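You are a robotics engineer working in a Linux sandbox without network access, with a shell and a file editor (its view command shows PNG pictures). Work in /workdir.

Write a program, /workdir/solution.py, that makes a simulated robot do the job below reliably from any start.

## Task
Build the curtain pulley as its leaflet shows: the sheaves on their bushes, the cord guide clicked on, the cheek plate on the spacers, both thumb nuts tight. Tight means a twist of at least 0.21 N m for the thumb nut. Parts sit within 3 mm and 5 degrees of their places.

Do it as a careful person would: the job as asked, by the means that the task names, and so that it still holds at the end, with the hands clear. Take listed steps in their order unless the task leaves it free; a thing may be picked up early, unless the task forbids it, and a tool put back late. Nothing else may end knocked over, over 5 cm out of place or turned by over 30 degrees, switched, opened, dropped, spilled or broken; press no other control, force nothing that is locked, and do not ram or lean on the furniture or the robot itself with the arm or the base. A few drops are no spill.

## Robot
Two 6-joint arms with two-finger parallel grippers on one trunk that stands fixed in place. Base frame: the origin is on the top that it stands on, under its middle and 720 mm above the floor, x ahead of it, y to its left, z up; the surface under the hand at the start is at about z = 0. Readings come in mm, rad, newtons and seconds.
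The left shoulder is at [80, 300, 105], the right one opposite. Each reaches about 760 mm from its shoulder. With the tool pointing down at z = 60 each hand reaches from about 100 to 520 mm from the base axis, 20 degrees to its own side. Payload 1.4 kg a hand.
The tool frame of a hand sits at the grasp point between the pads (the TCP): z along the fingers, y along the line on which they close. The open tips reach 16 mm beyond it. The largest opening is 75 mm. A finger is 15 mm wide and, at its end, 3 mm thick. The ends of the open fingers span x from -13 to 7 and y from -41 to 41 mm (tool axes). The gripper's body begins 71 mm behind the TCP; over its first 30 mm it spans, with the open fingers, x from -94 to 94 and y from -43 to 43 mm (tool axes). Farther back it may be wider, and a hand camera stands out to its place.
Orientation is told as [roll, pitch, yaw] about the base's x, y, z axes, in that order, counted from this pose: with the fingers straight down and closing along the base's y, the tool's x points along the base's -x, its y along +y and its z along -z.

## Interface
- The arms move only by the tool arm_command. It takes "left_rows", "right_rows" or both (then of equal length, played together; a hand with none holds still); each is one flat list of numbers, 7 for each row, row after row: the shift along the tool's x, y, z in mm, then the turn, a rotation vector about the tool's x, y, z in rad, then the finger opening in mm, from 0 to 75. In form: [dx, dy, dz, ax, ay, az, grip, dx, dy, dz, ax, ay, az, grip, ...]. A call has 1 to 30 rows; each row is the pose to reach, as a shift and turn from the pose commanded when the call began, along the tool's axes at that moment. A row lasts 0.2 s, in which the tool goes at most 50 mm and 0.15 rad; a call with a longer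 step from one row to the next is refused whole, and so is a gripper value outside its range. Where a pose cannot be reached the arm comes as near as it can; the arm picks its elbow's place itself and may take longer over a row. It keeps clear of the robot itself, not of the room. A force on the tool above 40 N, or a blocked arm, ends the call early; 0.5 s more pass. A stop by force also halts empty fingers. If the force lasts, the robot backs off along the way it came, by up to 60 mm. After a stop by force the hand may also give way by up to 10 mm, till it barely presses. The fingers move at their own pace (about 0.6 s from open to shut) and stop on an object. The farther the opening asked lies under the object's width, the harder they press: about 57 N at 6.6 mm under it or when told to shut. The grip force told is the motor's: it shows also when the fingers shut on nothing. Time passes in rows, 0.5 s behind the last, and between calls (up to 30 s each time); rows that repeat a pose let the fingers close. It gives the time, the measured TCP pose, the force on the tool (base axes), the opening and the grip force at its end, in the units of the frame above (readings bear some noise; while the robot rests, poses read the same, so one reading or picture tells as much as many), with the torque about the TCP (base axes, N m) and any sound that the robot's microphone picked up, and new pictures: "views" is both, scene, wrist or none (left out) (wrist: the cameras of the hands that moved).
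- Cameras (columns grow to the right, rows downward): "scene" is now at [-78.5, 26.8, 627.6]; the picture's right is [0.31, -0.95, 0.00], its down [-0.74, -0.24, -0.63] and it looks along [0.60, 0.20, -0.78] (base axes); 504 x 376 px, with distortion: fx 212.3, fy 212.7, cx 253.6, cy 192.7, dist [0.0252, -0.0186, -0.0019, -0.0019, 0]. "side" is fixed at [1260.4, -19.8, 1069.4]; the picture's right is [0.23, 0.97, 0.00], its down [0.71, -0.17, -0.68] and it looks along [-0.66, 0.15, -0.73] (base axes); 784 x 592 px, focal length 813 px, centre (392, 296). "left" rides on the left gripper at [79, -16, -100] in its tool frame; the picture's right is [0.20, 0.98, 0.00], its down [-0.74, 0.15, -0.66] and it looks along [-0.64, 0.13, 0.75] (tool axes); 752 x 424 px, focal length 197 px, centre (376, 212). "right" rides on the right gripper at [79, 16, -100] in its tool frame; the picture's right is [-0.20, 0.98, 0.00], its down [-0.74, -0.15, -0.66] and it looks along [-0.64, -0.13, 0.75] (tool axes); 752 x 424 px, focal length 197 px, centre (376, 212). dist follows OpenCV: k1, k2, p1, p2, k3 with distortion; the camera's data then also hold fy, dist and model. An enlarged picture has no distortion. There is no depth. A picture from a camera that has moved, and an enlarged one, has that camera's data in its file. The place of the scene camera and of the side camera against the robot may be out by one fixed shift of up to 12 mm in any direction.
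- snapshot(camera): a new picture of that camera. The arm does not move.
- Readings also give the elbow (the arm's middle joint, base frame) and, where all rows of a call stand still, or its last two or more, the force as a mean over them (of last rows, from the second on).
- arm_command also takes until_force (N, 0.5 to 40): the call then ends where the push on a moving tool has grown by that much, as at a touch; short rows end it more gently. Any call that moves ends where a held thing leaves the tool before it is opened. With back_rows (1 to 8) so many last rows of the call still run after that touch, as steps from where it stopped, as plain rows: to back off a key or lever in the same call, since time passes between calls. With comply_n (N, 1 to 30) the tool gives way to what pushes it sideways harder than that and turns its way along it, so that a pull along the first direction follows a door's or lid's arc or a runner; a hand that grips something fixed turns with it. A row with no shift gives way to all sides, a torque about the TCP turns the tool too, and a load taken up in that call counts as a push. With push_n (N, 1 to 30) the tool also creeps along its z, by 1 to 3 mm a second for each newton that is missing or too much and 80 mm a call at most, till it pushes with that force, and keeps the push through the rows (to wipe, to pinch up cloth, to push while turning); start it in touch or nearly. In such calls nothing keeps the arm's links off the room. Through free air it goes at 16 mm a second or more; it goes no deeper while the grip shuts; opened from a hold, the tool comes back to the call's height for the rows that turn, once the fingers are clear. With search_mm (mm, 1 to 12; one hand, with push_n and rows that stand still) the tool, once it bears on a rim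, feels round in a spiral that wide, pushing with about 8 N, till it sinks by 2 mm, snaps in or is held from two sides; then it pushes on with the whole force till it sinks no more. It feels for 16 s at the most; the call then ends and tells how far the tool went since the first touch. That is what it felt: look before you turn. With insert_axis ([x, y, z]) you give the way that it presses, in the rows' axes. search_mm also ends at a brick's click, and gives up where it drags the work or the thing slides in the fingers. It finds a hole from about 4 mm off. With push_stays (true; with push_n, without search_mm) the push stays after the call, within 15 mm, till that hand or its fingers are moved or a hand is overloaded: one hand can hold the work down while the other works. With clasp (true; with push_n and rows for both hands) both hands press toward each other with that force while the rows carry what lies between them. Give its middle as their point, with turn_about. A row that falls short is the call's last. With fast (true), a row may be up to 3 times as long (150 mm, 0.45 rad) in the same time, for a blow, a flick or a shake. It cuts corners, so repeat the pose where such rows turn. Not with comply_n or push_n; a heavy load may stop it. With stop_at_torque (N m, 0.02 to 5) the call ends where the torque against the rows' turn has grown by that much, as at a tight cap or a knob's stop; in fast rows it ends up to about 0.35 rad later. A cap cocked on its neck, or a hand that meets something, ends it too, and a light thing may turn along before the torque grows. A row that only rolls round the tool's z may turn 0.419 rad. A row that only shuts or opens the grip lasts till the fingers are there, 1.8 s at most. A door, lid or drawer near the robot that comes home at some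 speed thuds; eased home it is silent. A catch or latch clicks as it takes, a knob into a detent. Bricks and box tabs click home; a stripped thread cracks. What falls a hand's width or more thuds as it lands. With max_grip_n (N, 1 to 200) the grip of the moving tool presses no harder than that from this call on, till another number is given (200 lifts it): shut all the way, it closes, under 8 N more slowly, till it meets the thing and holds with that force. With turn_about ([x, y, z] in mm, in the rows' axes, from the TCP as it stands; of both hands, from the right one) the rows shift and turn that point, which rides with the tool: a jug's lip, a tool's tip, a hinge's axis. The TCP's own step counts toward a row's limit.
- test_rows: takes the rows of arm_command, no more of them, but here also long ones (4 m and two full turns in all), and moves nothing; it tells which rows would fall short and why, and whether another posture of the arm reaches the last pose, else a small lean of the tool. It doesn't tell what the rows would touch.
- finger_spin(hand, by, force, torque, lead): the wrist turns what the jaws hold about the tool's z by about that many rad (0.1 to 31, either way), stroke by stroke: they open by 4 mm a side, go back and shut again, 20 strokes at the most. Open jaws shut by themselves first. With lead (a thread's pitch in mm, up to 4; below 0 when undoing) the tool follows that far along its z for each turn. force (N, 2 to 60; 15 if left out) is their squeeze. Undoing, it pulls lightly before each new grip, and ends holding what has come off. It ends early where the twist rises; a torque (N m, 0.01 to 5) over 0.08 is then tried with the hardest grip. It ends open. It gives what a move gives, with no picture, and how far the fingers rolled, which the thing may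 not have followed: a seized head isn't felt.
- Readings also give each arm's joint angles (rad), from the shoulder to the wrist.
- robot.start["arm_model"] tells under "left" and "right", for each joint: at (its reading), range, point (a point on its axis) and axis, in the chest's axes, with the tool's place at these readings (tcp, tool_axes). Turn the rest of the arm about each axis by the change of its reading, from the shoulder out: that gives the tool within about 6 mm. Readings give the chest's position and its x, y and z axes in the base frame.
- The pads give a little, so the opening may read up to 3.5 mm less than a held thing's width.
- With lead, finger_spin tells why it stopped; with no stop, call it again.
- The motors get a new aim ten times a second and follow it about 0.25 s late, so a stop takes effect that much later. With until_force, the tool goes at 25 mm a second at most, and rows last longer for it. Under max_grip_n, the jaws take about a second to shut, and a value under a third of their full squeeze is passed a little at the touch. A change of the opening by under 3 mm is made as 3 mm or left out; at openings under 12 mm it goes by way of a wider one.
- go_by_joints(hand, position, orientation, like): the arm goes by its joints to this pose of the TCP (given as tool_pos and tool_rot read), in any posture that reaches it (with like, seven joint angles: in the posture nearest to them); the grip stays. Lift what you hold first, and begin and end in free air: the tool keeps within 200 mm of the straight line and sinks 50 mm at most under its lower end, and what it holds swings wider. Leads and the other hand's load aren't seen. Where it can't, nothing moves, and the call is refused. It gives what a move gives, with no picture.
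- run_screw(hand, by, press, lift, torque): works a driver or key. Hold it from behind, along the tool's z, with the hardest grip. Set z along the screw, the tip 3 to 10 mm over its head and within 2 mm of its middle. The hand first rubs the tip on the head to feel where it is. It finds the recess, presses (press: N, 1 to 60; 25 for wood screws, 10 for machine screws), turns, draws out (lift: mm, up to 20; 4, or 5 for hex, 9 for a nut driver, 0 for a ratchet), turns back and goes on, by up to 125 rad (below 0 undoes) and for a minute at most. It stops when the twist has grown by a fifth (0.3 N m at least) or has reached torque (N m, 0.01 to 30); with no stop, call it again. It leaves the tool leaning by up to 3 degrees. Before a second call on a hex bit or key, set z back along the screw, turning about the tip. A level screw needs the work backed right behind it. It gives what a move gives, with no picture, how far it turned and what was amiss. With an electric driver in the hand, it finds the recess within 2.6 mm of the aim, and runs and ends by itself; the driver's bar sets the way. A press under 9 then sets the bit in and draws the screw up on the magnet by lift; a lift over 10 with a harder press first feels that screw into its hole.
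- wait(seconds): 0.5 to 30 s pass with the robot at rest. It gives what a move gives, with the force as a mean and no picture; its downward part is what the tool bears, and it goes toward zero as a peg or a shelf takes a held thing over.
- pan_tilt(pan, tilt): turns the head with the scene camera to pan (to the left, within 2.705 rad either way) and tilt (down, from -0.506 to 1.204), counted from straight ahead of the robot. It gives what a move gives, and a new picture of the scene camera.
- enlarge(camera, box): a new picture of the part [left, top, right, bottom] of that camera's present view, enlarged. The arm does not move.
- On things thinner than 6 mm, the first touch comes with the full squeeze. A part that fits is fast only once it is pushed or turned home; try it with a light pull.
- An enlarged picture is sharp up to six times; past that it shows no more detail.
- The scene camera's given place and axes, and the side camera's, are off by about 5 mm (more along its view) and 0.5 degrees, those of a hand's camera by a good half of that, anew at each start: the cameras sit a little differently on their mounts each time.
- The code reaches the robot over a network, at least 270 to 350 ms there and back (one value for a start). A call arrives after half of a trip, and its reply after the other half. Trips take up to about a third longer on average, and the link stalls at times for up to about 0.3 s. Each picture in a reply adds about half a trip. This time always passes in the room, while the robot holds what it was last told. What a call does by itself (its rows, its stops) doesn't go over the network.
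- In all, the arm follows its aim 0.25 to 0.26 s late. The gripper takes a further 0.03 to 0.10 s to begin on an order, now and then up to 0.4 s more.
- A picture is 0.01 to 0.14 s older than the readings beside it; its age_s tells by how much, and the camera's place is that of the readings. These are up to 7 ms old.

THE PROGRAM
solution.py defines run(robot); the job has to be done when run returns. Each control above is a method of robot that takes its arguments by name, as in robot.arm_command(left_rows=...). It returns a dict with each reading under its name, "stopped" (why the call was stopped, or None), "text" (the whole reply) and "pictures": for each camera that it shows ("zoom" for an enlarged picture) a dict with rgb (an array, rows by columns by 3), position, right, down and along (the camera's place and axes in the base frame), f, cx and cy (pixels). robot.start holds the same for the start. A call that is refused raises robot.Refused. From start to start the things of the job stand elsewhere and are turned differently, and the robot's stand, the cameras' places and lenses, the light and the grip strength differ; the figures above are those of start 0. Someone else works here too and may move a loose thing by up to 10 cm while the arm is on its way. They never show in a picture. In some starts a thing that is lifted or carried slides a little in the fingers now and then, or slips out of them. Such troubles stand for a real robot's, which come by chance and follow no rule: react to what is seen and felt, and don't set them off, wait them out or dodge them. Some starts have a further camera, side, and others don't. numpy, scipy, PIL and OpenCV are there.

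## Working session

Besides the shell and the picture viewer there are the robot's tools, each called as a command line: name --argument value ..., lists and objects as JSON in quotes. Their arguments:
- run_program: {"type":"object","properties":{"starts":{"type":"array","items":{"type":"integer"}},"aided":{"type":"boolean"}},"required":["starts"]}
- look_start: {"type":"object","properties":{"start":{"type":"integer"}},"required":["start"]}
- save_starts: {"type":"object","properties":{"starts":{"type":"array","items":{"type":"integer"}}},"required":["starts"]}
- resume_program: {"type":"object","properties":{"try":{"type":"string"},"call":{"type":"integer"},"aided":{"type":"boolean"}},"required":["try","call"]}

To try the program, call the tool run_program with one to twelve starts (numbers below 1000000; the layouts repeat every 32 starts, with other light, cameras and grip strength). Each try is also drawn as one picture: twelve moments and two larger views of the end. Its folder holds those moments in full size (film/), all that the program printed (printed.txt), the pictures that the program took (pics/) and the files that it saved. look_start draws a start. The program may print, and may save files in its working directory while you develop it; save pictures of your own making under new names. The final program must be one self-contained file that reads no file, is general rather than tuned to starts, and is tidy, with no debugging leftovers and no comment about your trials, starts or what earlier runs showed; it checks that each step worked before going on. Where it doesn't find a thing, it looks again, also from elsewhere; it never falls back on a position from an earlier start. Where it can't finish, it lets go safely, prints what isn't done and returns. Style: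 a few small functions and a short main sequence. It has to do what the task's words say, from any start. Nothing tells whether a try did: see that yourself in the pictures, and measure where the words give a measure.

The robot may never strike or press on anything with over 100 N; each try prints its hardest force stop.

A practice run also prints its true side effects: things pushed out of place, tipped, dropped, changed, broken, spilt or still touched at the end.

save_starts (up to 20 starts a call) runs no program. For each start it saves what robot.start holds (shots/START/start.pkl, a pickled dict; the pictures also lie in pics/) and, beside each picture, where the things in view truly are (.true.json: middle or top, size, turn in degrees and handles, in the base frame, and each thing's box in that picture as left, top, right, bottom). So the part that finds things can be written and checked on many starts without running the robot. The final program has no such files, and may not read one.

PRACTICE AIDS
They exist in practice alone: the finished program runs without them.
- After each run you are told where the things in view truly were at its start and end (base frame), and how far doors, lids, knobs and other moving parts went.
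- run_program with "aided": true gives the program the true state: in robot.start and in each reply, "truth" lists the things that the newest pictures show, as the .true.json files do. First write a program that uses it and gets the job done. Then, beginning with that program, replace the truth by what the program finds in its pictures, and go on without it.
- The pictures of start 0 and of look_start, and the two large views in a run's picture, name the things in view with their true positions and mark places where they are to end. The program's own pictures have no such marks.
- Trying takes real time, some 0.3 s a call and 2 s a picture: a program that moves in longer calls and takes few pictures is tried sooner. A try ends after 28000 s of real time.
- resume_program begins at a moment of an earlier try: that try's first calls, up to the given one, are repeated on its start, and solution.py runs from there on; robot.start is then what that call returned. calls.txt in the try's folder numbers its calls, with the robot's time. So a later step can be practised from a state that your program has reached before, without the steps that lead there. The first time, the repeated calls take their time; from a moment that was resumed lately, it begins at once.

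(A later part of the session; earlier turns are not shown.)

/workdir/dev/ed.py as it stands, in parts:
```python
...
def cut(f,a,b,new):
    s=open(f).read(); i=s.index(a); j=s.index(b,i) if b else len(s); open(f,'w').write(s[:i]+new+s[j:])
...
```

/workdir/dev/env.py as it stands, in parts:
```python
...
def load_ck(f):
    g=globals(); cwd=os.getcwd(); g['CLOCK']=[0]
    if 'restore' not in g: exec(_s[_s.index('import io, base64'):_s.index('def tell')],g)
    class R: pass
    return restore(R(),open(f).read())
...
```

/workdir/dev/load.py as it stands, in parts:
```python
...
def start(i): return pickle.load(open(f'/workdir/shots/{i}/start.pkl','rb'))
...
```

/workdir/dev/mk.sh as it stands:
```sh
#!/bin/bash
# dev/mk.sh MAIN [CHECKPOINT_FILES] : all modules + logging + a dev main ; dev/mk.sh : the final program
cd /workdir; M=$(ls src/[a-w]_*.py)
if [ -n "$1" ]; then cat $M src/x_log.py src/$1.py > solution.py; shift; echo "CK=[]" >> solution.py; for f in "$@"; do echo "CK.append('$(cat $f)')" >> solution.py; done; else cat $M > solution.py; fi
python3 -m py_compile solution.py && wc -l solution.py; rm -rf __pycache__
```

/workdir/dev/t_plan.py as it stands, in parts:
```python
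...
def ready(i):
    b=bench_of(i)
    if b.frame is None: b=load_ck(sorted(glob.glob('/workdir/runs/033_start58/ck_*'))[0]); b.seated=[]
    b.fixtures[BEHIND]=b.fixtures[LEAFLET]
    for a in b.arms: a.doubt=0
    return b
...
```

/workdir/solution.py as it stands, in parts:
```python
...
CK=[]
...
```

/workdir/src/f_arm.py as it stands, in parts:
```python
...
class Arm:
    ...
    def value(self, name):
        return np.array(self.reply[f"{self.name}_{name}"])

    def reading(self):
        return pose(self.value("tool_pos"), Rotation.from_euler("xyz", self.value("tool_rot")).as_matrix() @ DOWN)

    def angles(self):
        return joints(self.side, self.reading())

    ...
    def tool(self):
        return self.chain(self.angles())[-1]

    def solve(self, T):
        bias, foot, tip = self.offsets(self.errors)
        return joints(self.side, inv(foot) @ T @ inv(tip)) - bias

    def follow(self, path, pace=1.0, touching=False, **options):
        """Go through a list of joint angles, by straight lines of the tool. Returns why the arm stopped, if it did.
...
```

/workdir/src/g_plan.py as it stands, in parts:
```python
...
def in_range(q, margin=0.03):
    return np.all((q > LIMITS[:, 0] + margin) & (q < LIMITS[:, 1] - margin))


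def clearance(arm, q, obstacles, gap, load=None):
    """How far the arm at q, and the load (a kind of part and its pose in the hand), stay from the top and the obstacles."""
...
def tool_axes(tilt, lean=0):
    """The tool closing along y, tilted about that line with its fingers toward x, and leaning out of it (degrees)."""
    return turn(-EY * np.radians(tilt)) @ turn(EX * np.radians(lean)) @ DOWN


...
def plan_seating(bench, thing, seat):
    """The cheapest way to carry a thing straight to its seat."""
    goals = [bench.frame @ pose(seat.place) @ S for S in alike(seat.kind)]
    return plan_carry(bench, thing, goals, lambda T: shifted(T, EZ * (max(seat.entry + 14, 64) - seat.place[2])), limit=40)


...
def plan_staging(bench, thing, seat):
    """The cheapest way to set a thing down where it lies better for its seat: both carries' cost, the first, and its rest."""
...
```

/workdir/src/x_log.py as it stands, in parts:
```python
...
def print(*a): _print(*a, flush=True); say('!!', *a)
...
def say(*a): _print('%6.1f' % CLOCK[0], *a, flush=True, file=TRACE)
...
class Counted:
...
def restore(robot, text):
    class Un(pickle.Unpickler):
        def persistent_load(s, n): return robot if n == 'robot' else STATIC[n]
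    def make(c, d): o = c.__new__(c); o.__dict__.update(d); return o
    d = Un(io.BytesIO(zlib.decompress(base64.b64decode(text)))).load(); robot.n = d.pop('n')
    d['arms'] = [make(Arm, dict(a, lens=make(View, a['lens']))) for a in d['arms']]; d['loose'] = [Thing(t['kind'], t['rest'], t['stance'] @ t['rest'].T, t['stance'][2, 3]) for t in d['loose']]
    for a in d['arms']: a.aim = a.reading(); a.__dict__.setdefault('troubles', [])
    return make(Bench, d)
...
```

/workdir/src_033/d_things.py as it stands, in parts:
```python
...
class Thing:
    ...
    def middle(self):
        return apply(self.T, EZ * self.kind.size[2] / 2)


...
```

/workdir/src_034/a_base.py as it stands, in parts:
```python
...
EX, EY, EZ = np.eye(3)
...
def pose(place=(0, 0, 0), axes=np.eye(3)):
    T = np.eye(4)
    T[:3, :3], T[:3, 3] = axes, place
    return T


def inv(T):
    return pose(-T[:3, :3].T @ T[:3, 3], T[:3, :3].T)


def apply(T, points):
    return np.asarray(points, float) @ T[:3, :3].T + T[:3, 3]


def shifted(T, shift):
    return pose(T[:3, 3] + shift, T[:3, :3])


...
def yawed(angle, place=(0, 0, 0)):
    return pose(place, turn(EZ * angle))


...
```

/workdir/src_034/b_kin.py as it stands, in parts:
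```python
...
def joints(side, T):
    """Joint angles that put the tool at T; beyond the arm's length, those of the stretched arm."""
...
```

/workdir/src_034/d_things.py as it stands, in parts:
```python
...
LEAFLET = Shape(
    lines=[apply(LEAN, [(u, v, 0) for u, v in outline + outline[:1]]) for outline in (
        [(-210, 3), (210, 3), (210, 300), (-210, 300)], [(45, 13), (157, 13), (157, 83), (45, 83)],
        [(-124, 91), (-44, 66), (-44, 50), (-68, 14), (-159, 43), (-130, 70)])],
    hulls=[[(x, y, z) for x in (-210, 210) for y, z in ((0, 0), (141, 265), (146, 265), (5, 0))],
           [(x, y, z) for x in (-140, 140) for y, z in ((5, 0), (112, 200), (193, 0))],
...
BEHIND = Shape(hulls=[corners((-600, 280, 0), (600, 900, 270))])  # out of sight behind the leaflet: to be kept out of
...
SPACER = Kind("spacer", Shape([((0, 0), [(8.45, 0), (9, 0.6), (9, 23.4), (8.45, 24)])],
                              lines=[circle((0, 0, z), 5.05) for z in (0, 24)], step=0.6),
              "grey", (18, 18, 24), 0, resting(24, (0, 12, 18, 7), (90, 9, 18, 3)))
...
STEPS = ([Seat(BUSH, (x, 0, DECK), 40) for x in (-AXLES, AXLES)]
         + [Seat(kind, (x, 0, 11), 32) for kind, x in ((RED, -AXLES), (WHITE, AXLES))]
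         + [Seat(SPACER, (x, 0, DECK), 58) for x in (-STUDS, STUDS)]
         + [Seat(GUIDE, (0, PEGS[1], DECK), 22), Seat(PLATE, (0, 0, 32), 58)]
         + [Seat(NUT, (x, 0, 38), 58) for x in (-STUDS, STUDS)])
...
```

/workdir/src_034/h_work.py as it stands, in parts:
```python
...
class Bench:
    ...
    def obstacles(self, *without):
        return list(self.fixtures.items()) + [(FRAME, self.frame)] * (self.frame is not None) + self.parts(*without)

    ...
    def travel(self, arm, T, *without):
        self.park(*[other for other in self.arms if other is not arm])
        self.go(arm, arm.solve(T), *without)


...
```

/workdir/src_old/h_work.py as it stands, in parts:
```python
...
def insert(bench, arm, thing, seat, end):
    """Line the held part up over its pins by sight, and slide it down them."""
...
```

```bash
cd /workdir && ls runs | tail -30 && ls runs/035_start35 | head -80 && cat dev/t_l9c.py 2>/dev/null | head -80
```

```text
030_start1
031_start1
032_start47
033_start32
033_start34
033_start35
033_start37
033_start45
033_start48
033_start54
033_start58
033_start61
033_start63
035_start32
035_start35
035_start36
035_start37
035_start38
035_start39
035_start40
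035_start41
035_start45
035_start54
035_start58
035_start63
036_start39
037_start35
038_start41
039_start35
040_start41
calls.txt
ck_108_bush.txt
ck_151_redsheave.txt
ck_225_whitesheave.txt
ck_295_spacer.txt
ck_353_spacer.txt
f001_survey.jpg
f002_hand_84.jpg
f003_frame_42.jpg
f004_frame_92.jpg
f005_hand_85.jpg
f006_frame_92.jpg
f007_frame_87.jpg
f008_frame_91.jpg
f009_frame_87.jpg
f010_frame_89.jpg
f011_frame_91.jpg
f012_frame_87.jpg
f013_frame_89.jpg
f014_frame_83.jpg
f015_frame_91.jpg
f016_frame_87.jpg
f017_frame_89.jpg
f018_frame_83.jpg
f019_frame_93.jpg
f020_frame_91.jpg
f021_frame_87.jpg
f022_frame_89.jpg
f023_frame_83.jpg
f024_frame_93.jpg
f025_frame_93.jpg
f026_hand_85.jpg
f027_frame_31.jpg
f028_frame_94.jpg
f029_hand_90.jpg
f030_frame_94.jpg
f031_frame_87.jpg
f032_frame_94.jpg
f033_frame_87.jpg
f034_frame_94.jpg
f035_frame_94.jpg
f036_frame_87.jpg
f037_frame_94.jpg
f038_frame_94.jpg
f039_frame_94.jpg
f040_frame_87.jpg
f041_frame_94.jpg
f042_frame_93.jpg
f043_frame_94.jpg
f044_frame_94.jpg
f045_frame_87.jpg
f046_frame_94.jpg
f047_frame_93.jpg
f048_frame_94.jpg
f049_frame_95.jpg
f050_bush_11.jpg
f051_survey.jpg
f052_bush_82.jpg
f053_bush_81.jpg
f054_frame_91.jpg
f055_bush_77.jpg
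f056_frame_87.jpg
f057_bush_78.jpg
f058_frame_91.jpg
f059_bush_78.jpg
f060_frame_89.jpg
f061_bush_77.jpg
f062_frame_88.jpg
f063_bush_77.jpg
f064_frame_88.jpg
f065_bush_82.jpg
f066_frame_87.jpg
f067_frame_91.jpg
f068_bush_89.jpg
f069_bush_81.jpg
f070_bush_75.jpg
f071_frame_95.jpg
f072_bush_79.jpg
f073_frame_93.jpg
f074_bush_80.jpg
from t_plan import *
def worst(arm,q,obs,gap=0):
    balls=body_balls(arm.side,gap); fr=arm.chain(q)[balls[:,0].astype(int)]; P=np.einsum('bij,bj->bi',fr[:,:3,:3],balls[:,1:4])+fr[:,:3,3]
    o=[((sh.distance(apply(inv(T),P))-balls[:,4]),n) for n,(sh,T) in enumerate(obs)]+[(P[:,2]-balls[:,4]+10*(balls[:,4]<4),'top')]
    d,n=min(o,key=lambda x:x[0].min()); k=d.argmin(); return round(d.min()),n,balls[k].round().astype(int).tolist()
rng=np.random.default_rng(0)
for f in ('035_start35/ck_353*',3,'035_start41/ck_344*',9):
    b=load_ck(glob.glob('/workdir/runs/'+f)[0]) if type(f)==str else ready(f); th=max([t for t in b.loose if t.kind is SPACER],key=lambda t:t.middle[0]); obs=b.obstacles(th)[:4]
    arm=b.arms[int(th.middle[1]>0)]; out=[]; print(f,[k for k,v in enumerate(b.fixtures) if v is LEAFLET])
    for n in range(120000):
        tilt,lean,yaw=rng.uniform(-62,62),rng.uniform(-42,42),rng.uniform(0,2*np.pi)
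        if np.cos(np.radians(tilt))*np.cos(np.radians(lean))>.78: continue
        axes=tool_axes(tilt,lean); tips=rng.uniform(4,15)
        lowest = (np.array([(5.2, 0, 15.4), (-7.7, 0, 14.2)]) @ axes[2]).min() - abs(axes[2, 1]) * 9
        place=np.array([0,0,12.])-axes@(-2,0,11); place[2]=tips-lowest
        T=yawed(yaw,th.stance[:3,3])@pose(place,axes); q=arm.solve(T)
        if in_range(q,0.0): out.append((*worst(arm,q,obs,34),round(tilt),round(lean),round(tips),q.round(2).tolist()))
    for L in (10,20,30,42):
        o=[x for x in out if abs(x[4])<=L]
        if o: print('  ',L,max(o,key=lambda x:x[0]))
```

```bash
cd /workdir && cat src/x_log.py | head -140 && cat src/x_main2.py && cat dev/ts.sh dev/ed.py
```

```text
# ---- development only ----
import pickle, time, os, sys, traceback
np.set_printoptions(precision=2, suppress=True, linewidth=220)
LOG, FITS, SHOT = [], [], [0]
NAMES = {id(k.shape): k.name for k in (BUSH, RED, SPACER, GUIDE, PLATE, NUT)}; NAMES[id(FRAME)] = 'frame'; NAMES[id(LEAFLET)] = 'leaflet'
TRUE = {'bronze bush':BUSH,'red sheave wheel':RED,'white sheave wheel':WHITE,'spacer sleeve':SPACER,'cord guide':GUIDE,'cheek plate':PLATE,'thumb nut':NUT}
CLOCK = [0]
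_print = print
def print(*a): _print(*a, flush=True); say('!!', *a)
TRACE = open('trace.txt', 'w')
def say(*a): _print('%6.1f' % CLOCK[0], *a, flush=True, file=TRACE)
def vec(D): return np.r_[D[:3, 3], np.degrees(turn_of(D))]
def shot(view, shape, T, others, score, tag):
    im = view.rgb[:, :, ::-1].copy(); _, px, _ = view.outline(shape, T, others)
    if im.shape[1] < 376: k = 2; im = cv2.resize(im, None, fx=2, fy=2, interpolation=cv2.INTER_CUBIC)
    else: k = 1
    for u in (px + .5) * k - .5: cv2.circle(im, (int(round(u[0] * 4)), int(round(u[1] * 4))), 2, (0, 255, 0), -1, cv2.LINE_8, 2)
    SHOT[0] += 1; cv2.imwrite('f%03d_%s_%02.0f.jpg' % (SHOT[0], tag.replace(' ', ''), score * 100), im, [1, 88]); return SHOT[0]
DEPTH = [0]
def logged(name):
    f = globals()[name]
    def g(views, shape, T, *a, **k):
        DEPTH[0] += 1
        try: r = f(views, shape, T, *a, **k)
        finally: DEPTH[0] -= 1
        if DEPTH[0] == 0:
            V = views if isinstance(views, list) else [views]; T0 = T[0] if isinstance(T, list) else T
            others = k.get('others', a[1] if name == 'refine' and len(a) > 1 else a[2] if name == 'best_fit' and len(a) > 2 else ())
            if name == 'polish': others = a[1]
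            tag = NAMES.get(id(shape), 'hand')
            if name != 'polish' and tag not in ('hand', 'frame'): return r
            n = [shot(v, shape, r[0], others, r[1], tag) for v in V[:1]]
            say('   fit', tag, n, '%.2f' % r[1], vec(inv(T0) @ r[0]))
        return r
    globals()[name] = g
logged('refine'); logged('best_fit'); logged('polish')
def quiet(name):
    f = globals()[name]
    def g(*a, **k):
        DEPTH[0] += 1
        try: return f(*a, **k)
        finally: DEPTH[0] -= 1
    globals()[name] = g
def traced(name):
    f = globals()[name]
    def g(*a, **k):
        say(name, *[x.name if isinstance(x, (Arm, Kind)) else x.kind.name if isinstance(x, Thing) else (x.kind.name, x.place) if isinstance(x, Seat) else round(x, 2) if isinstance(x, (int, float)) else '' for x in a]); t = time.process_time()
        r = f(*a, **k)
        if isinstance(r, (float, bool, np.bool_)) or time.process_time() - t > 8: say(' ', name, '->', r if isinstance(r, (float, bool, np.bool_)) else '', 'cpu %.0f' % (time.process_time() - t))
        return r
    globals()[name] = g
_move, _follow, _grip = Arm.move, Arm.follow, Arm.grip
def move(self, T, within=None, **k):
    r = _move(self, T, within, **k); D = self.tool()
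    say('   move', T[:3, 3].round(1), 'off', (D[:3, 3] - T[:3, 3]).round(1), np.degrees(turn_of(D[:3, :3] @ T[:3, :3].T)).round(1), 'F', self.value('contact_force'), 'gap', self.value('finger_gap')); return r
def follow(self, *a, **k):
    r = _follow(self, *a, **k); CLOCK[0] = self.reply['clock']
    if r: say('   STOPPED', r[:70])
    LOG.append((self.side, joints(self.side, self.aim), self.angles(), self.value('contact_force'), self.value('ft_torque')))
    if 'push_n' in k: say('   PUSH', self.tool()[:3, 3], self.value('contact_force'), self.reply['text'].split('clock')[0][:400])
    for line in self.reply['text'].split('\n'):
        if any(w in line for w in ('sound', 'heard', 'short')): say('   TEXT', line[:200])
    return r
def grip(self, gap):
    r = _grip(self, gap)
    if gap < 1: say('   grip', r, self.value('gripper_force'))
    return r
_push = Arm.push
def push(self, *P, **k):
    r = _push(self, *P, **k); D = self.tool(); T = P[-1]
    say('   push', T[:3, 3].round(1), 'off', (D[:3, 3] - T[:3, 3]).round(1), np.degrees(turn_of(D[:3, :3] @ T[:3, :3].T)).round(1), 'F', np.max(k.get('force', 0)), self.value('contact_force'), 'T', self.value('ft_torque')); return r
Arm.move, Arm.follow, Arm.grip, Arm.push = move, follow, grip, push
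def true_bench(bench, truth):
    bench.loose = []
    for t in truth:
        T = yawed(np.radians(t['yaw']), np.array(t['centre']) * (1, 1, 0))
        if t['name'] in TRUE:
            k = TRUE[t['name']]; bench.loose.append(Thing(k, k.rests[int(t['tilt'] > 45)], T @ k.rests[int(t['tilt'] > 45)].T, t['foot_top_z'][0]))
        elif t['name'] == 'pulley frame': bench.frame = T @ pose((0, 1, 0))
        elif t['name'] == 'batten rest': bench.fixtures[REST] = T
        elif 'curtain' in t['name']: bench.fixtures[LEAFLET] = T @ pose((0, -96.5, 0))
import io, base64, zlib
class Counted:
    def __init__(s, robot, n=0): s._r, s.n, s.start, s.Refused = robot, n, robot.start, robot.Refused
    def __getattr__(s, name):
        f = getattr(s._r, name)
        def g(*a, **k):
            r = f(*a, **k); s.n += 1
            if 'clock' in r: CLOCK[0] = r['clock']
            return r
        return g
STATIC = dict(FRAME=FRAME, LEAFLET=LEAFLET, REST=REST, MAST=MAST, BEHIND=BEHIND, **{k.name: k for k in TRUE.values()}, **{'s' + k.name: k.shape for k in TRUE.values()}, **{'seat%d' % i: s for i, s in enumerate(STEPS)}, **{'r%d' % i + k.name: r for k in TRUE.values() for i, r in enumerate(k.rests)})
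class Pk(pickle.Pickler):
    def persistent_id(s, o):
        if isinstance(o, Counted): return 'robot'
        if isinstance(o, View): return None
        for n, v in STATIC.items():
            if v is o: return n
def state_of(o): return {k: v for k, v in o.__dict__.items()}
def checkpoint(bench, tag):
    arms = [dict(a.__dict__, heard='', lens=dict(f=a.lens.f, centre=a.lens.centre, size=a.lens.size), reply={k: v for k, v in a.reply.items() if k not in ('pictures', 'truth', 'arm_model')}) for a in bench.arms]
    d = dict({k: v for k, v in bench.__dict__.items() if k not in ('arms', 'loose')}, arms=arms, loose=[t.__dict__ for t in bench.loose], n=bench.robot.n)
    b = io.BytesIO(); Pk(b).dump(d); open('ck_%03d_%s.txt' % (bench.robot.n, tag.replace(' ', '')), 'wb').write(base64.b64encode(zlib.compress(b.getvalue())))
    say('CHECKPOINT', bench.robot.n, tag)
def restore(robot, text):
    class Un(pickle.Unpickler):
        def persistent_load(s, n): return robot if n == 'robot' else STATIC[n]
    def make(c, d): o = c.__new__(c); o.__dict__.update(d); return o
    d = Un(io.BytesIO(zlib.decompress(base64.b64decode(text)))).load(); robot.n = d.pop('n')
    d['arms'] = [make(Arm, dict(a, lens=make(View, a['lens']))) for a in d['arms']]; d['loose'] = [Thing(t['kind'], t['rest'], t['stance'] @ t['rest'].T, t['stance'][2, 3]) for t in d['loose']]
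    for a in d['arms']: a.aim = a.reading(); a.__dict__.setdefault('troubles', [])
    return make(Bench, d)
def tell(arm, *names):
    t = arm.robot.snapshot(camera=arm.name).get('truth', [])
    for x in t:
        if any(n in x['name'] for n in names): say('   TRUTH', x['name'], x['centre'], 'yaw', x['yaw'], 'tilt', x['tilt'], x['foot_top_z'], {k: v for k, v in x.items() if k not in ('name', 'centre', 'yaw', 'tilt', 'foot_top_z', 'box', 'size')})
def outside(robot, place, radius, tag, camera='side'):
    if camera not in robot.start['pictures'] and camera != 'scene': camera = 'scene'
    v = View(robot.snapshot(camera=camera)['pictures'][camera]); c = v.project(np.array(place, float)); h = max(radius * v.f / norm(place - v.camera[:3, 3]), v.size[1] / 12)
    p = robot.enlarge(camera=camera, box=[int(a) for a in (c[0] - h * 1.33, c[1] - h, c[0] + h * 1.33, c[1] + h)])['pictures']['zoom']
    SHOT[0] += 1; cv2.imwrite('f%03d_out_%s.jpg' % (SHOT[0], tag), p['rgb'][:, :, ::-1])

_sight, _see_seated = sight, see_seated
def sight(bench, arm, seat):
    G, h = _sight(bench, arm, seat); D = inv(G) @ arm.tool() @ arm.load[1]
    say('  sight', D[:3, 3].round(1), 'tilt', np.degrees(turn_of(D)).round(1)); return G, h
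def see_seated(bench, arm, seat):
    P, T = _see_seated(bench, arm, seat)
    if T is None: say('  seated NONE'); return P, T
    D = inv(P) @ T; say('  seated', D[:3, 3].round(1), 'tilt', np.degrees(D[:2, 2]).round(1)); return P, T
LIMIT=99
for n in ('find_frame','find_leaflet','find_parts','place_leaflet'): quiet(n)
for n in ('tune','pick','enter','work_down','tighten','set_down','explore','survey','put_aside','come_over','turn_over','drag'): traced(n)
_take_in,_do_step,_run,_tune,_twist,_pick=take_in,do_step,run,tune,twist,pick
def take_in(bench,view,others,*a):
    _take_in(bench,view,others,*a); SHOT[0]+=1; im=view.rgb[:,:,::-1].copy()
    pickle.dump((cv2.imencode('.png',view.rgb)[1],view.f,view.centre,view.camera),open('view%03d.pkl'%SHOT[0],'wb'))
    for sh,T in bench.obstacles():
        for u in view.outline(sh,T)[1]: cv2.circle(im,(int(u[0]),int(u[1])),1,(0,255,0),-1)
    cv2.imwrite('f%03d_survey.jpg'%SHOT[0],im)
    say('found',[(t.kind.name.split()[-1][:3],[r is t.rest for r in t.kind.rests].index(True),*map(int,t.middle)) for t in bench.loose],'frame',bench.frame[:2,3],'MISSING',[k.name for k in bench.missing()])
def tune(bench,arm): _tune(bench,arm); say('errors',arm.errors*np.repeat([100,100,1,100,1,100],3), vec(inv(arm.told_mount)@arm.mount))
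def twist(*a):
    r=_twist(*a); say('  twisted',r[0],'%.2f'%r[1]); return r
def pick(bench,c): say('plan %s %.0f t%.0f'%(c.arm.name[0],c.cost,np.degrees(np.arccos(-c.start[2,2])))); return _pick(bench,c)
def do_step(bench,seat):
    if seat in bench.seated: return
    if len(bench.seated)>=LIMIT: raise Failure("limit")
    if bench.frame is not None: checkpoint(bench,seat.kind.name)
    _do_step(bench,seat)
def run(robot):
    global Bench
    robot=Counted(robot)
    if CK:
        def far(ck):
            b=restore(robot,ck); s=robot.start
            if 'clock' in s: return min(abs(a.reply['clock']-s['clock']) for a in b.arms)
            return min(norm((a.reading()@a.told_mount)[:3,3]-s['pictures']['zoom']['position']) for a in b.arms)
        say('restored',[round(far(c),1) for c in CK]); b=restore(robot,min(CK,key=far)); Bench=lambda r:b
    try: _run(robot)
    except Exception: print(traceback.format_exc()[-1500:])
    say('END',robot.n)
#!/usr/bin/env python3
# very compact trace: dev/ts.sh RUNDIR...   (one line per step)
import sys,re,glob
def nums(l): return [float(x) for x in re.findall(r'-?\d+\.?\d*',l)]
for d in sys.argv[1:] or [sorted(glob.glob('/workdir/runs/*/'))[-1]]:
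    out=d.rstrip('/').split('/')[-1]+':'; low=[]
    for l in open(d+'/trace.txt'):
        w=l.split(); 
        if len(w)<2: continue
        k=w[1]; r=l.split(None,2)[2].strip() if len(w)>2 else ''
        if k=='CHECKPOINT': out+=' |%s%s'%(w[2],w[3][:3] if w[3] not in('cord','cheek','thumb') else w[4][:3])
        elif k=='plan': out+=' %s%s%s'%(w[2],w[3],w[4] if w[4]!='t0' else '')
        elif k=='sight': out+=' %.0f'%nums(r)[2]
        elif k=='seated': out+=' S%s'%('NONE' if 'NONE' in r else '%.1f'%nums(r)[2])
        elif k=='twisted': out+='' if float(w[3])<.16 else '(T%s)'%w[3]
        elif k=='work_down': out+=' W' if '->' not in l else ''
        elif k in('set_down','put_aside','come_over','survey') and '->' not in l: out+=' <%s>'%k
        elif k=='found': out+=' MISS'+l.split('MISSING')[1].strip() if '[]' not in l else ''
        elif k=='!!': out+=' !!'+r[:110]
        elif k=='STOPPED' and 'changed by as' not in l: out+=' STOP('+r[-45:]+')'
        elif k=='TEXT': out+=' {'+r[:30]+'}'
        elif k=='END': out+=' END'+r
        elif k=='fit' and nums(r.split(']')[1])[0]<.68 and '|' in out: out+=' ?%s%s:%.2f'%(w[2][:3],re.findall(r'\d+',r)[0],nums(r.split(']')[1])[0])
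    print(out)
def sub(f,a,b,n=1):
    s=open(f).read(); assert s.count(a)>=1,(f,a); assert n!=1 or s.count(a)==1,(f,a,s.count(a)); open(f,'w').write(s.replace(a,b))
def cut(f,a,b,new):
    s=open(f).read(); i=s.index(a); j=s.index(b,i) if b else len(s); open(f,'w').write(s[:i]+new+s[j:])
A,B,C,D,E,F,G,H,I,W,X,M=['/workdir/src/'+n+'.py' for n in 'a_base b_kin c_vision d_things e_find f_arm g_plan h_work i_hands w_main x_log x_main2'.split()]
```

```bash
cd /workdir && head -70 runs/039_start35/trace.txt | cut -c1-220
```

```text
   0.0 restored [0.8, 37.9]
   0.0 CHECKPOINT 353 spacer
   0.0 drag  
 645.7    fit spacer [1] 0.90 [-0.11 -0.04  0.34  0.03 -0.22 -0.  ]
 647.9    grip 0.0 38.2
 652.2    move [ 754.5 -264.5   57.4] off [-0.9  0.2  6.5] [ 0.1 -0.6 -0. ] F [ 1.7  0.  -0.1] gap 0.0
 660.2    push [ 686.9 -246.4   45.4] off [ -2.9  -5.3 -19.2] [ 0.3  2.6 -0.9] F 6 [ 3.8 -0.3  2.5] T [ 0.13  0.16 -0.05]
 661.6    push [ 684.  -251.7   26.1] off [ 2.  -3.3  4.9] [ 0.1 -0.5 -0.6] F 0 [-3.2 -1.3  0.2] T [ 0.01 -0.05 -0.06]
 662.9    move [ 686.  -255.    66.1] off [ 0.3  2.6 -3.3] [-0.1  0.1  0.2] F [ 0.4 -1.2 -1.3] gap 0.0
 662.9 drag  
 675.9    fit spacer [2] 0.23 [ 4.26 -0.37 -2.    0.02 -0.02  0.  ]
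 675.9 found [('nut', 0, 236, -77, 9), ('nut', 0, 491, -199, 9), ('pla', 0, 723, -58, 19), ('gui', 1, 186, -143, 8), ('spa', 1, 747, -259, 9)] frame [473.38 -61.76] MISSING []
 675.9 drag  
 689.0    fit spacer [4] 0.78 [ 0.05  0.16  0.03 -0.22 -0.43  0.  ]
 691.2    grip 0.0 43.5
 692.4    move [ 741.3 -257.    40.6] off [1.  0.5 2. ] [-0.3 -0.2 -0.1] F [1.1 1.2 0.7] gap 0.0
 700.3    push [ 673.7 -238.9   28.6] off [ 5.5 -4.7 -3.7] [-0.  -1.7 -0.9] F 6 [2.6 1.  4.5] T [-0.04  0.01 -0.02]
 701.9    push [ 679.3 -243.5   24.8] off [ 1.2 -0.3  3.2] [-0.2 -0.3  0.1] F 0 [ 3.3  1.5 -0.1] T [-0.1   0.03 -0.04]
 704.2    move [ 680.4 -243.9   63. ] off [-0.1 -1.5 -0.4] [ 0.   0.2 -0.2] F [ 2.6  2.3 -0.5] gap 0.0
 704.2 drag  
 716.9    fit spacer [5] 0.80 [ 0.05  0.01  0.05  0.02 -0.13 -0.  ]
 719.1    grip 0.0 43.6
 723.6    move [ 681.8 -242.3   46. ] off [ 3.1 -1.1 18.3] [ 0.6 -2.3 -0. ] F [-0.9 -0.2 -0.8] gap 0.0
 730.2    push [ 621.2 -207.3   34. ] off [ -5.1  -5.8 -18.3] [-0.3  2.5 -0.4] F 6 [3.2 0.9 0.7] T [ 0.    0.02 -0.01]
 731.5    push [ 616.1 -213.1   15.7] off [ 2.4 -1.5  7.4] [ 0.  -1.  -0.1] F 0 [-0.4 -0.1 -0.2] T [-0.02  0.03  0.02]
 732.7    move [ 618.5 -214.6   58.1] off [ 0.5 -0.6  1.9] [ 0.3 -0.2 -0.1] F [1.5 0.7 0.7] gap 0.0
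 732.7 plan r 4 t28
 732.7 pick  
 739.0    fit spacer [6] 0.20 [-1.7   0.38 -2.73  0.57  0.    0.  ]
 739.0 found [('nut', 0, 236, -77, 9), ('nut', 0, 491, -199, 9), ('pla', 0, 723, -58, 19), ('gui', 1, 186, -143, 8), ('spa', 1, 665, -208, 9)] frame [473.38 -61.76] MISSING []
 739.0   pick -> False cpu 1
 739.0 drag  
 747.5    fit spacer [8] 0.85 [-0.03 -0.    0.01  0.01  0.05 -0.  ]
 749.8    grip 0.0 43.6
 751.2    move [ 660.6 -205.5   46.6] off [-0.9  1.9 -0.9] [ 0.1 -0.   0. ] F [-2.2 -0.6 -1. ] gap 0.0
 757.7    push [ 593.  -187.4   34.6] off [ 10.3  -3.5 -18.3] [ 1.3 -1.3 -1.2] F 6 [8.9 2.1 0.3] T [ 0.05  0.19 -0.32]
 759.4    push [ 603.4 -190.9   16.3] off [ 1.1 -0.4 -0.3] [ 0.1 -0.3 -0.1] F 0 [-4.6 -2.5 -0.1] T [ 0.03 -0.04 -0.01]
 760.6    move [ 604.5 -191.3   51. ] off [-1.7 -0.8 -7.1] [-0.5  1.   0. ] F [-1.4 -0.3 -1.3] gap 0.0
 760.6 plan r 7 t20
 760.6 pick  
 766.6    fit spacer [9] 0.11 [-0.04  0.05 -0.02 -0.15  0.    0.  ]
 766.6 found [('nut', 0, 236, -77, 9), ('nut', 0, 491, -199, 9), ('pla', 0, 723, -58, 19), ('gui', 1, 186, -143, 8)] frame [473.38 -61.76] MISSING ['spacer']
 766.6 !! Trouble: the spacer is not where it was.
 775.7    move [ 579.8 -210.9   90.6] off [-1.1 -0.4  1.4] [-0.1 -0.9 -0.1] F [-2.5  0.4 -0.8] gap 46.0
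 789.4 survey 
 801.8 found [('nut', 0, 235, -77, 9), ('nut', 0, 490, -199, 9), ('pla', 0, 722, -58, 19), ('gui', 1, 185, -143, 9)] frame [473.4  -61.98] MISSING ['spacer']
 801.8   survey ->  cpu 16
 801.8 come_over  ('spacer', (92.0, 0, 8.0)) 10
 825.5    fit frame [12] 0.85 [-0.3  -0.58  0.75 -0.03  0.29 -0.11]
 825.5    fit spacer [13] 0.37 [-2.67  0.85 -3.1   0.1  -0.07  0.  ]
 825.5   seated NONE
 825.5 explore  
 837.1 found [('nut', 0, 235, -77, 9), ('nut', 0, 490, -199, 9), ('pla', 0, 722, -58, 19), ('gui', 1, 185, -143, 9)] frame [473.4  -61.98] MISSING ['spacer']
 845.0 found [('nut', 0, 235, -77, 9), ('nut', 0, 490, -199, 9), ('pla', 0, 722, -58, 19), ('gui', 1, 185, -143, 9)] frame [473.4  -61.98] MISSING ['spacer']
 868.3 found [('nut', 0, 235, -77, 9), ('nut', 0, 490, -199, 9), ('pla', 0, 722, -58, 19), ('gui', 1, 185, -143, 9), ('spa', 1, 376, -129, 8)] frame [473.4  -61.98] MISSING []
 868.3   explore ->  cpu 16
 868.3 !! Trouble: no hand can bring the spacer to its seat.
 887.8 survey 
 899.9 found [('nut', 0, 235, -77, 9), ('nut', 0, 490, -199, 9), ('pla', 0, 722, -58, 19), ('gui', 1, 186, -143, 8)] frame [473.5 -61.9] MISSING ['spacer']
 899.9   survey ->  cpu 17
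 899.9 explore  
 899.9 !! Trouble: no hand can bring the spacer to its seat.
 899.9 survey 
 932.4 found [('nut', 0, 235, -77, 9), ('nut', 0, 490, -199, 9), ('pla', 0, 722, -58, 19), ('gui', 1, 185, -143, 9)] frame [473.33 -61.97] MISSING ['spacer']
 932.4   survey ->  cpu 17
 932.4 explore  
 932.4 !! Trouble: no hand can bring the spacer to its seat.
 932.4 survey 
 965.2 found [('nut', 0, 235, -77, 9), ('nut', 0, 490, -199, 9), ('pla', 0, 722, -58, 19), ('gui', 1, 186, -143, 8)] frame [473.64 -61.9 ] MISSING ['spacer']
 965.2   survey ->  cpu 16
```

```bash
cd /workdir/dev && cat > t_push.py <<'E'
from t_plan import *
for f in ('035_start35/ck_353*',3,'035_start41/ck_344*',9):
    for mode,d in (('back',0),('back',20),('back',30),('back',40),('along',25)):
        b=load_ck(glob.glob('/workdir/runs/'+f)[0]) if type(f)==str else ready(f)
        if type(f)!=str:
            for s in STEPS[:5]:
                b.seated.append(s); b.loose.remove(min([t for t in b.loose if t.kind is s.kind],key=lambda t:t.middle[0]))
        th=max([t for t in b.loose if t.kind is SPACER],key=lambda t:t.middle[0])
        L=b.fixtures[LEAFLET]; loc=apply(inv(L),th.middle); s=np.sign(loc[0])
        if mode=='back':
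            c=np.array([-s*95,96,0]); L2=L@yawed(s*d/280,c)@pose(-c)
        else: L2=L@pose((-s*d,0,0))
        b.fixtures[LEAFLET]=b.fixtures[BEHIND]=L2
        dr=plan_seating(b,th,STEPS[5]); st=plan_staging(b,th,STEPS[5]); c=st[1]
        print(f,mode,d,loc.round(),'direct %.0f staged %.0f first %.0f'%(dr.cost,st[0],c.cost), (c.arm.name,np.degrees(np.arccos(-c.start[2,2])).round(),np.degrees(np.arcsin(c.start[2,1])).round(),c.arm.solve(c.start).round(2),round(clearance(c.arm,c.arm.solve(c.start),b.obstacles(th),36),1)) if c.arm else '',flush=True)
E
time python3 t_push.py
```

```text
035_start35/ck_353* back 0 [-301.   32.   12.] direct inf staged inf first inf 
035_start35/ck_353* back 20 [-301.   32.   12.] direct inf staged 35 first 33 ('right', np.float64(57.0), np.float64(15.0), array([0.16, 1.17, 0.67, 0.4 , 0.55, 0.72]), np.float64(2.5))
035_start35/ck_353* back 30 [-301.   32.   12.] direct inf staged inf first inf 
035_start35/ck_353* back 40 [-301.   32.   12.] direct inf staged 41 first 39 ('right', np.float64(57.0), np.float64(15.0), array([0.05, 1.04, 0.96, 0.12, 0.03, 0.34]), np.float64(1.0))
035_start35/ck_353* along 25 [-301.   32.   12.] direct inf staged 27 first 26 ('right', np.float64(54.0), np.float64(8.0), array([0.11, 1.12, 0.75, 0.33, 0.28, 0.38]), np.float64(3.0))
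3 back 0 [-299.   30.   12.] direct inf staged inf first inf 
3 back 20 [-299.   30.   12.] direct inf staged 32 first 31 ('right', np.float64(54.0), np.float64(8.0), array([0.1 , 1.15, 0.69, 0.37, 0.24, 0.36]), np.float64(1.4))
3 back 30 [-299.   30.   12.] direct 30 staged 30 first 29 ('right', np.float64(54.0), np.float64(8.0), array([0.1 , 1.15, 0.69, 0.37, 0.24, 0.36]), np.float64(1.8))
3 back 40 [-299.   30.   12.] direct inf staged 26 first 24 ('right', np.float64(54.0), np.float64(8.0), array([0.1 , 1.15, 0.69, 0.37, 0.24, 0.36]), np.float64(3.9))
3 along 25 [-299.   30.   12.] direct 20 staged 25 first 24 ('right', np.float64(54.0), np.float64(8.0), array([0.1 , 1.15, 0.69, 0.37, 0.24, 0.36]), np.float64(4.5))
035_start41/ck_344* back 0 [-249.   66.   12.] direct inf staged inf first inf 
035_start41/ck_344* back 20 [-249.   66.   12.] direct inf staged inf first inf 
035_start41/ck_344* back 30 [-249.   66.   12.] direct inf staged inf first inf 
035_start41/ck_344* back 40 [-249.   66.   12.] direct inf staged inf first inf 
035_start41/ck_344* along 25 [-249.   66.   12.] direct inf staged inf first inf 
9 back 0 [-247.   63.   12.] direct inf staged inf first inf 
9 back 20 [-247.   63.   12.] direct inf staged inf first inf 
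9 back 30 [-247.   63.   12.] direct inf staged inf first inf 
9 back 40 [-247.   63.   12.] direct inf staged 38 first 37 ('left', np.float64(54.0), np.float64(-8.0), array([-0.16,  1.24,  0.52,  0.44,  0.16, -0.07]), np.float64(0.6))
9 along 25 [-247.   63.   12.] direct 24 staged 25 first 23 ('left', np.float64(54.0), np.float64(-8.0), array([-0.16,  1.24,  0.52,  0.44,  0.16, -0.07]), np.float64(4.5))
real	0m49.930s
user	0m49.677s
sys	0m0.134s
```

```bash
cd /workdir && cat > src/x_far.py <<'E'
def run(robot):
    robot=Counted(robot); b=restore(robot,CK[0]); arm=b.arms[0]
    T=pose((720,-170,90),tool_axes(50)); T=pose(T[:3,3],yawed(np.pi+np.arctan2(130,660))[:3,:3]@tool_axes(-50))
    if not in_range(arm.solve(T)): T=pose(T[:3,3],yawed(np.arctan2(130,660))[:3,:3]@tool_axes(50))
    say(arm.solve(T)); b.travel(arm,T)
    def rep(tag): say(tag,'aim-read',(arm.aim[:3,3]-arm.reading()[:3,3]).round(1),'pos',(arm.tool()[:3,3]-T[:3,3]).round(1),arm.value('contact_force'))
    rep('arrive')
    for k in range(2): arm.reply=robot.wait(seconds=1); rep(' wait')
    for d,pace in ((-3,1),(-3,1),(-3,1),(-3,1),(3,1),(3,1),(3,1),(3,1),(-12,1),(12,1),(-12,.05),(12,.05),(-6,.05),(-6,.05),(-2,.05),(-2,.05),(2,.05),(2,.05)):
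        R=arm.reading(); arm.follow([joints(arm.side,shifted(R,EZ*d))],pace); rep('step %d %.2f'%(d,pace))
        arm.reply=robot.wait(seconds=1); rep('    wait')
E
dev/mk.sh x_far runs/035_start35/ck_353*
```

```text
1707 solution.py
```

resume_program --try "035_start35" --call 353

```text
start 35: the program crashed; ended at 633 s after 0 calls; force stops 0; side effects: none; picture: runs/041_start35/film.png
truly, at the start (base frame, mm): bronze bush middle [616.0, 40.0, 12.0], turned -144.0 degrees; red sheave wheel middle [304.0, -21.0, 9.0], turned -173.0 degrees; spacer sleeve middle [351.0, 62.0, 12.0], turned 28.0 degrees; bronze bush middle [281.0, 81.0, 12.0], turned -118.0 degrees; white sheave wheel middle [410.0, 95.0, 9.0], turned 88.0 degrees; spacer sleeve middle [749.0, -262.0, 12.0], turned 76.0 degrees; cheek plate middle [721.0, -57.0, 19.0], turned -175.0 degrees; thumb nut middle [488.0, -198.0, 9.0], turned 17.0 degrees; thumb nut middle [233.0, -76.0, 9.0], turned 89.0 degrees; cord guide middle [182.0, -142.0, 9.0], turned 171.0 degrees; curtain pulley leaflet middle [455.0, -349.0, 133.0], turned -176.0 degrees; pulley frame middle [470.0, -59.0, 29.0], turned -180.0 degrees; batten rest middle [721.0, -57.0, 8.0], turned -175.0 degrees
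truly, at the end (base frame, mm): bronze bush middle [429.0, -60.0, 20.0], turned 172.0 degrees; red sheave wheel middle [512.0, -59.0, 20.0], turned 170.0 degrees; spacer sleeve middle [562.0, -60.0, 20.0], turned 0.0 degrees; bronze bush middle [511.0, -60.0, 20.0], turned -138.0 degrees; white sheave wheel middle [430.0, -61.0, 21.0], turned 73.0 degrees; spacer sleeve middle [749.0, -262.0, 12.0], turned 76.0 degrees; cheek plate middle [721.0, -57.0, 19.0], turned -175.0 degrees; thumb nut middle [488.0, -198.0, 9.0], turned 17.0 degrees; thumb nut middle [233.0, -76.0, 9.0], turned 89.0 degrees; cord guide middle [182.0, -142.0, 9.0], turned 171.0 degrees; pulley frame middle [470.0, -59.0, 29.0], turned -180.0 degrees; batten rest middle [721.0, -57.0, 8.0], turned -175.0 degrees; curtain pulley leaflet middle [455.0, -349.0, 133.0], turned -176.0 degrees
Traceback (most recent call last):
  File "solution.py", line 1699, in run
    say(arm.solve(T)); b.travel(arm,T)
                       ~~~~~~~~^^^^^^^
  File "solution.py", line 971, in travel
    self.go(arm, arm.solve(T), *without)
    ~~~~~~~^^^^^^^^^^^^^^^^^^^^^^^^^^^^^
  File "solution.py", line 959, in go
    stopped = arm.follow(route(arm, q, self.obstacles(*without)))
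                         ~~~~~^^^^^^^^^^^^^^^^^^^^^^^^^^^^^^^^^^
  File "solution.py", line 802, in route
    raise Failure("no free way for the arm")
<run_path>.Failure: no free way for the arm
```

```bash
cd /workdir/dev && cat > t_tmp.py <<'E'
from t_plan import *
b=load_ck(glob.glob('/workdir/runs/035_start35/ck_353*')[0]); arm=b.arms[0]
for y in (-140,-170,-200):
  for z in (70,90,110):
    for t in (50,-50):
      T=pose((735,y,z),yawed(np.arctan2(y+300,675))[:3,:3]@tool_axes(t)); q=arm.solve(T)
      if in_range(q): print(y,z,t,q,round(clearance(arm,q,b.obstacles(),75)))
print(arm.gap,arm.load,b.arms[1].angles(),arm.angles())
E
python3 t_tmp.py
```

```text
26.3 None [1.918 0.155 0.805 1.45  0.013 0.009] [0.477 0.868 0.837 0.986 0.083 0.175]
```

```bash
cd /workdir/dev && cat > t_tmp.py <<'E'
from t_plan import *
b=load_ck(glob.glob('/workdir/runs/035_start35/ck_353*')[0]); arm=b.arms[0]
print(arm.errors)
for x in (700,735):
  for z in (50,90):
    for t in (50,-50):
      y=-170; T=pose((x,y,z),yawed(np.arctan2(y+300,675))[:3,:3]@tool_axes(t)); q=arm.solve(T)
      print(x,z,t,q,round(clearance(arm,q,b.obstacles(),75)),T[:3,2])
E
python3 t_tmp.py
```

```text
[-0.003 -0.     0.019  0.014 -0.016  0.001 12.153 -4.957 -0.977 -0.01  -0.012 -0.     0.666 -0.037 -0.495 -0.005  0.002  0.   ]
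700 50 50 [0.216 0.971 0.899 0.375 0.029 0.023] 30 [ 0.752  0.145 -0.643]
700 50 -50 [ 0.21   1.502  0.221  2.266 -0.     0.   ] -19 [-0.752 -0.145 -0.643]
700 90 50 [0.215 0.975 0.733 0.537 0.029 0.023] 30 [ 0.752  0.145 -0.643]
700 90 -50 [ 0.209  1.455  0.221  2.314  0.    -0.   ] -7 [-0.752 -0.145 -0.643]
735 50 50 [0.203 1.32  0.221 0.703 0.02  0.015] 11 [ 0.752  0.145 -0.643]
735 50 -50 [ 0.201  1.505  0.221  2.263  0.006 -0.005] -20 [-0.752 -0.145 -0.643]
735 90 50 [0.203 1.247 0.221 0.776 0.019 0.015] 15 [ 0.752  0.145 -0.643]
735 90 -50 [ 0.201  1.46   0.221  2.309  0.007 -0.006] -11 [-0.752 -0.145 -0.643]
```

```bash
cd /workdir && python3 - <<'E'
import sys; sys.path.insert(0,'dev')
from ed import *
f='src/x_far.py'
cut(f,'    T=pose((720','    say(arm.solve','    T=pose((720,-170,65),yawed(np.arctan2(130,660))[:3,:3]@tool_axes(52))\n')
E
dev/mk.sh x_far runs/035_start35/ck_353*
```

```text
1706 solution.py
```

resume_program --try "035_start35" --call 353

```text
start 35: the program ran to its end; ended at 695 s after 39 calls; force stops 0; side effects: none; picture: runs/042_start35/film.png
truly, at the start (base frame, mm): bronze bush middle [616.0, 40.0, 12.0], turned -144.0 degrees; red sheave wheel middle [304.0, -21.0, 9.0], turned -173.0 degrees; spacer sleeve middle [351.0, 62.0, 12.0], turned 28.0 degrees; bronze bush middle [281.0, 81.0, 12.0], turned -118.0 degrees; white sheave wheel middle [410.0, 95.0, 9.0], turned 88.0 degrees; spacer sleeve middle [749.0, -262.0, 12.0], turned 76.0 degrees; cheek plate middle [721.0, -57.0, 19.0], turned -175.0 degrees; thumb nut middle [488.0, -198.0, 9.0], turned 17.0 degrees; thumb nut middle [233.0, -76.0, 9.0], turned 89.0 degrees; cord guide middle [182.0, -142.0, 9.0], turned 171.0 degrees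; curtain pulley leaflet middle [455.0, -349.0, 133.0], turned -176.0 degrees; pulley frame middle [470.0, -59.0, 29.0], turned -180.0 degrees; batten rest middle [721.0, -57.0, 8.0], turned -175.0 degrees
truly, at the end (base frame, mm): bronze bush middle [429.0, -60.0, 20.0], turned 172.0 degrees; red sheave wheel middle [512.0, -59.0, 20.0], turned 170.0 degrees; spacer sleeve middle [562.0, -60.0, 20.0], turned 0.0 degrees; bronze bush middle [511.0, -60.0, 20.0], turned -138.0 degrees; white sheave wheel middle [430.0, -61.0, 21.0], turned 73.0 degrees; spacer sleeve middle [749.0, -262.0, 12.0], turned 76.0 degrees; cheek plate middle [721.0, -57.0, 19.0], turned -175.0 degrees; thumb nut middle [488.0, -198.0, 9.0], turned 17.0 degrees; thumb nut middle [233.0, -76.0, 9.0], turned 89.0 degrees; cord guide middle [182.0, -142.0, 9.0], turned 171.0 degrees; batten rest middle [721.0, -57.0, 8.0], turned -175.0 degrees; pulley frame middle [470.0, -59.0, 29.0], turned -180.0 degrees; curtain pulley leaflet middle [455.0, -349.0, 133.0], turned -176.0 degrees
```

```bash
cd /workdir && cat runs/042_start35/trace.txt | cut -c1-150
```

```text
   0.0 [0.21 1.06 0.69 0.46 0.02 0.02]
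 637.1 arrive aim-read [ 1.8 -1.9 -7. ] pos [-1.8  1.9  6.9] [ 0.6 -0.1  1.5]
 639.0  wait aim-read [ 1.8 -1.5 -7.1] pos [-1.8  1.6  7. ] [ 0.2  0.2 -0.2]
 640.8  wait aim-read [ 1.8 -1.5 -7.1] pos [-1.8  1.6  7. ] [0.5 0.  1.4]
 642.0 step -3 1.00 aim-read [-0.9 -2.  -0.3] pos [-0.9  3.5  4.3] [7.4 1.7 0.3]
 643.8     wait aim-read [-0.4 -0.4  2.6] pos [-1.4  1.9  1.4] [ 0.4 -0.1  0. ]
 644.8 step -3 1.00 aim-read [-0.9  0.3 -3.2] pos [-0.5  1.6  1.6] [2.7 1.2 0.7]
 646.7     wait aim-read [-0.8  0.  -2.8] pos [-0.6  1.9  1.2] [0.4 1.3 0.5]
 647.7 step -3 1.00 aim-read [ 0.7 -0.2  2.4] pos [-1.3  2.  -4.2] [1.6 0.6 0.2]
 649.5     wait aim-read [ 0.7 -0.2  2.6] pos [-1.3  2.  -4.4] [ 0.6  0.5 -0.1]
 650.5 step -3 1.00 aim-read [-0.8  0.4 -2.3] pos [-0.5  1.6 -5.1] [2.1 0.4 1.1]
 652.4     wait aim-read [-0.6 -0.1 -0.6] pos [-0.7  2.1 -6.8] [1.  0.5 0.8]
 653.4 step 3 1.00 aim-read [0.4 0.2 2.7] pos [-1.1  1.9 -6.5] [-0.1  1.  -0.5]
 655.2     wait aim-read [0.3 0.2 2.9] pos [-1.   1.9 -6.7] [ 0.2  0.9 -1.1]
 656.2 step 3 1.00 aim-read [-1.1 -0.3 -5.6] pos [0.1 2.3 1.9] [-1.3 -0.3 -0.5]
 658.0     wait aim-read [-1.1 -0.3 -5.7] pos [0.1 2.3 2. ] [-1.2  0.1 -0.6]
 659.1 step 3 1.00 aim-read [1.2 1.  3.6] pos [-1.1  1.3  1.4] [-1.1 -0.8 -1.1]
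 660.9     wait aim-read [1.2 1.  3.6] pos [-1.1  1.3  1.4] [-1.1 -0.4  0.3]
 662.0 step 3 1.00 aim-read [-0.2  0.4 -1.1] pos [-0.9  0.9  5.5] [-8.1 -2.  -0.8]
 663.8     wait aim-read [-0.6 -0.5 -3.3] pos [-0.4  1.9  7.7] [-1.5 -0.9 -0.5]
 664.9 step -12 1.00 aim-read [1.  0.5 5.5] pos [-1.5  1.1 -9.7] [ 2.1  1.1 -0.5]
 666.7     wait aim-read [0.8 0.4 5.8] pos [ -1.3   1.2 -10. ] [ 1.5 -0.2  0.1]
 667.7 step 12 1.00 aim-read [-0.5 -1.3 -3.8] pos [-0.7  2.7  5.7] [ 0.5 -0.2  0.7]
 669.5     wait aim-read [-0.8 -0.4 -3.5] pos [-0.5  1.8  5.4] [ 0.4  0.2 -0.7]
 671.6 step -12 0.05 aim-read [0.7 0.4 3.2] pos [-1.2  1.2 -9.7] [ 2.   0.7 -1. ]
 673.4     wait aim-read [0.7 0.4 3.3] pos [-1.2  1.2 -9.8] [1.6 0.3 0.2]
 675.5 step 12 0.05 aim-read [-1.1  0.1 -5.7] pos [-0.   1.4  7.8] [ 1.2 -0.1 -0.6]
 677.3     wait aim-read [-1.  -0.4 -5.4] pos [-0.1  1.9  7.5] [0.  1.3 0.4]
 678.7 step -6 0.05 aim-read [1.2 0.2 3.3] pos [-1.4  1.5 -1.8] [0.7 0.  0.2]
 680.5     wait aim-read [1.2 0.2 3.2] pos [-1.4  1.5 -1.7] [ 0.6  0.6 -0.3]
 682.0 step -6 0.05 aim-read [ 0.8 -0.4  3.4] pos [ -2.3   1.8 -11. ] [-6.3 -2.  -0.3]
 683.8     wait aim-read [0.5 0.3 2.9] pos [ -2.    1.1 -10.5] [-0.6 -0.4  0.4]
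 684.8 step -2 0.05 aim-read [-0.7 -0.1 -1.7] pos [ -1.3   1.2 -10.9] [0.4 0.4 0.6]
 686.6     wait aim-read [-0.7 -0.1 -1.8] pos [ -1.3   1.2 -10.8] [1.1 0.8 0.2]
 687.6 step -2 0.05 aim-read [-0.7 -0.3 -2.4] pos [ -0.5   1.5 -10.4] [0.5 0.  0.3]
 689.4     wait aim-read [-0.6 -0.3 -2.4] pos [ -0.6   1.5 -10.4] [ 1.8 -0.2 -0.7]
 690.5 step 2 0.05 aim-read [ 0.1 -0.1  2.1] pos [ -0.7   1.6 -10.5] [-0.5 -0.1 -0.9]
 692.3     wait aim-read [ 0.1 -0.1  2.1] pos [ -0.7   1.6 -10.5] [1.  0.1 0.3]
 693.4 step 2 0.05 aim-read [0.4 0.3 1.6] pos [ -1.2   1.3 -10.1] [-0.9 -1.3 -0.9]
 695.2     wait aim-read [0.3 0.3 1.5] pos [ -1.1   1.3 -10. ] [-0.1  0.2 -0.1]
```

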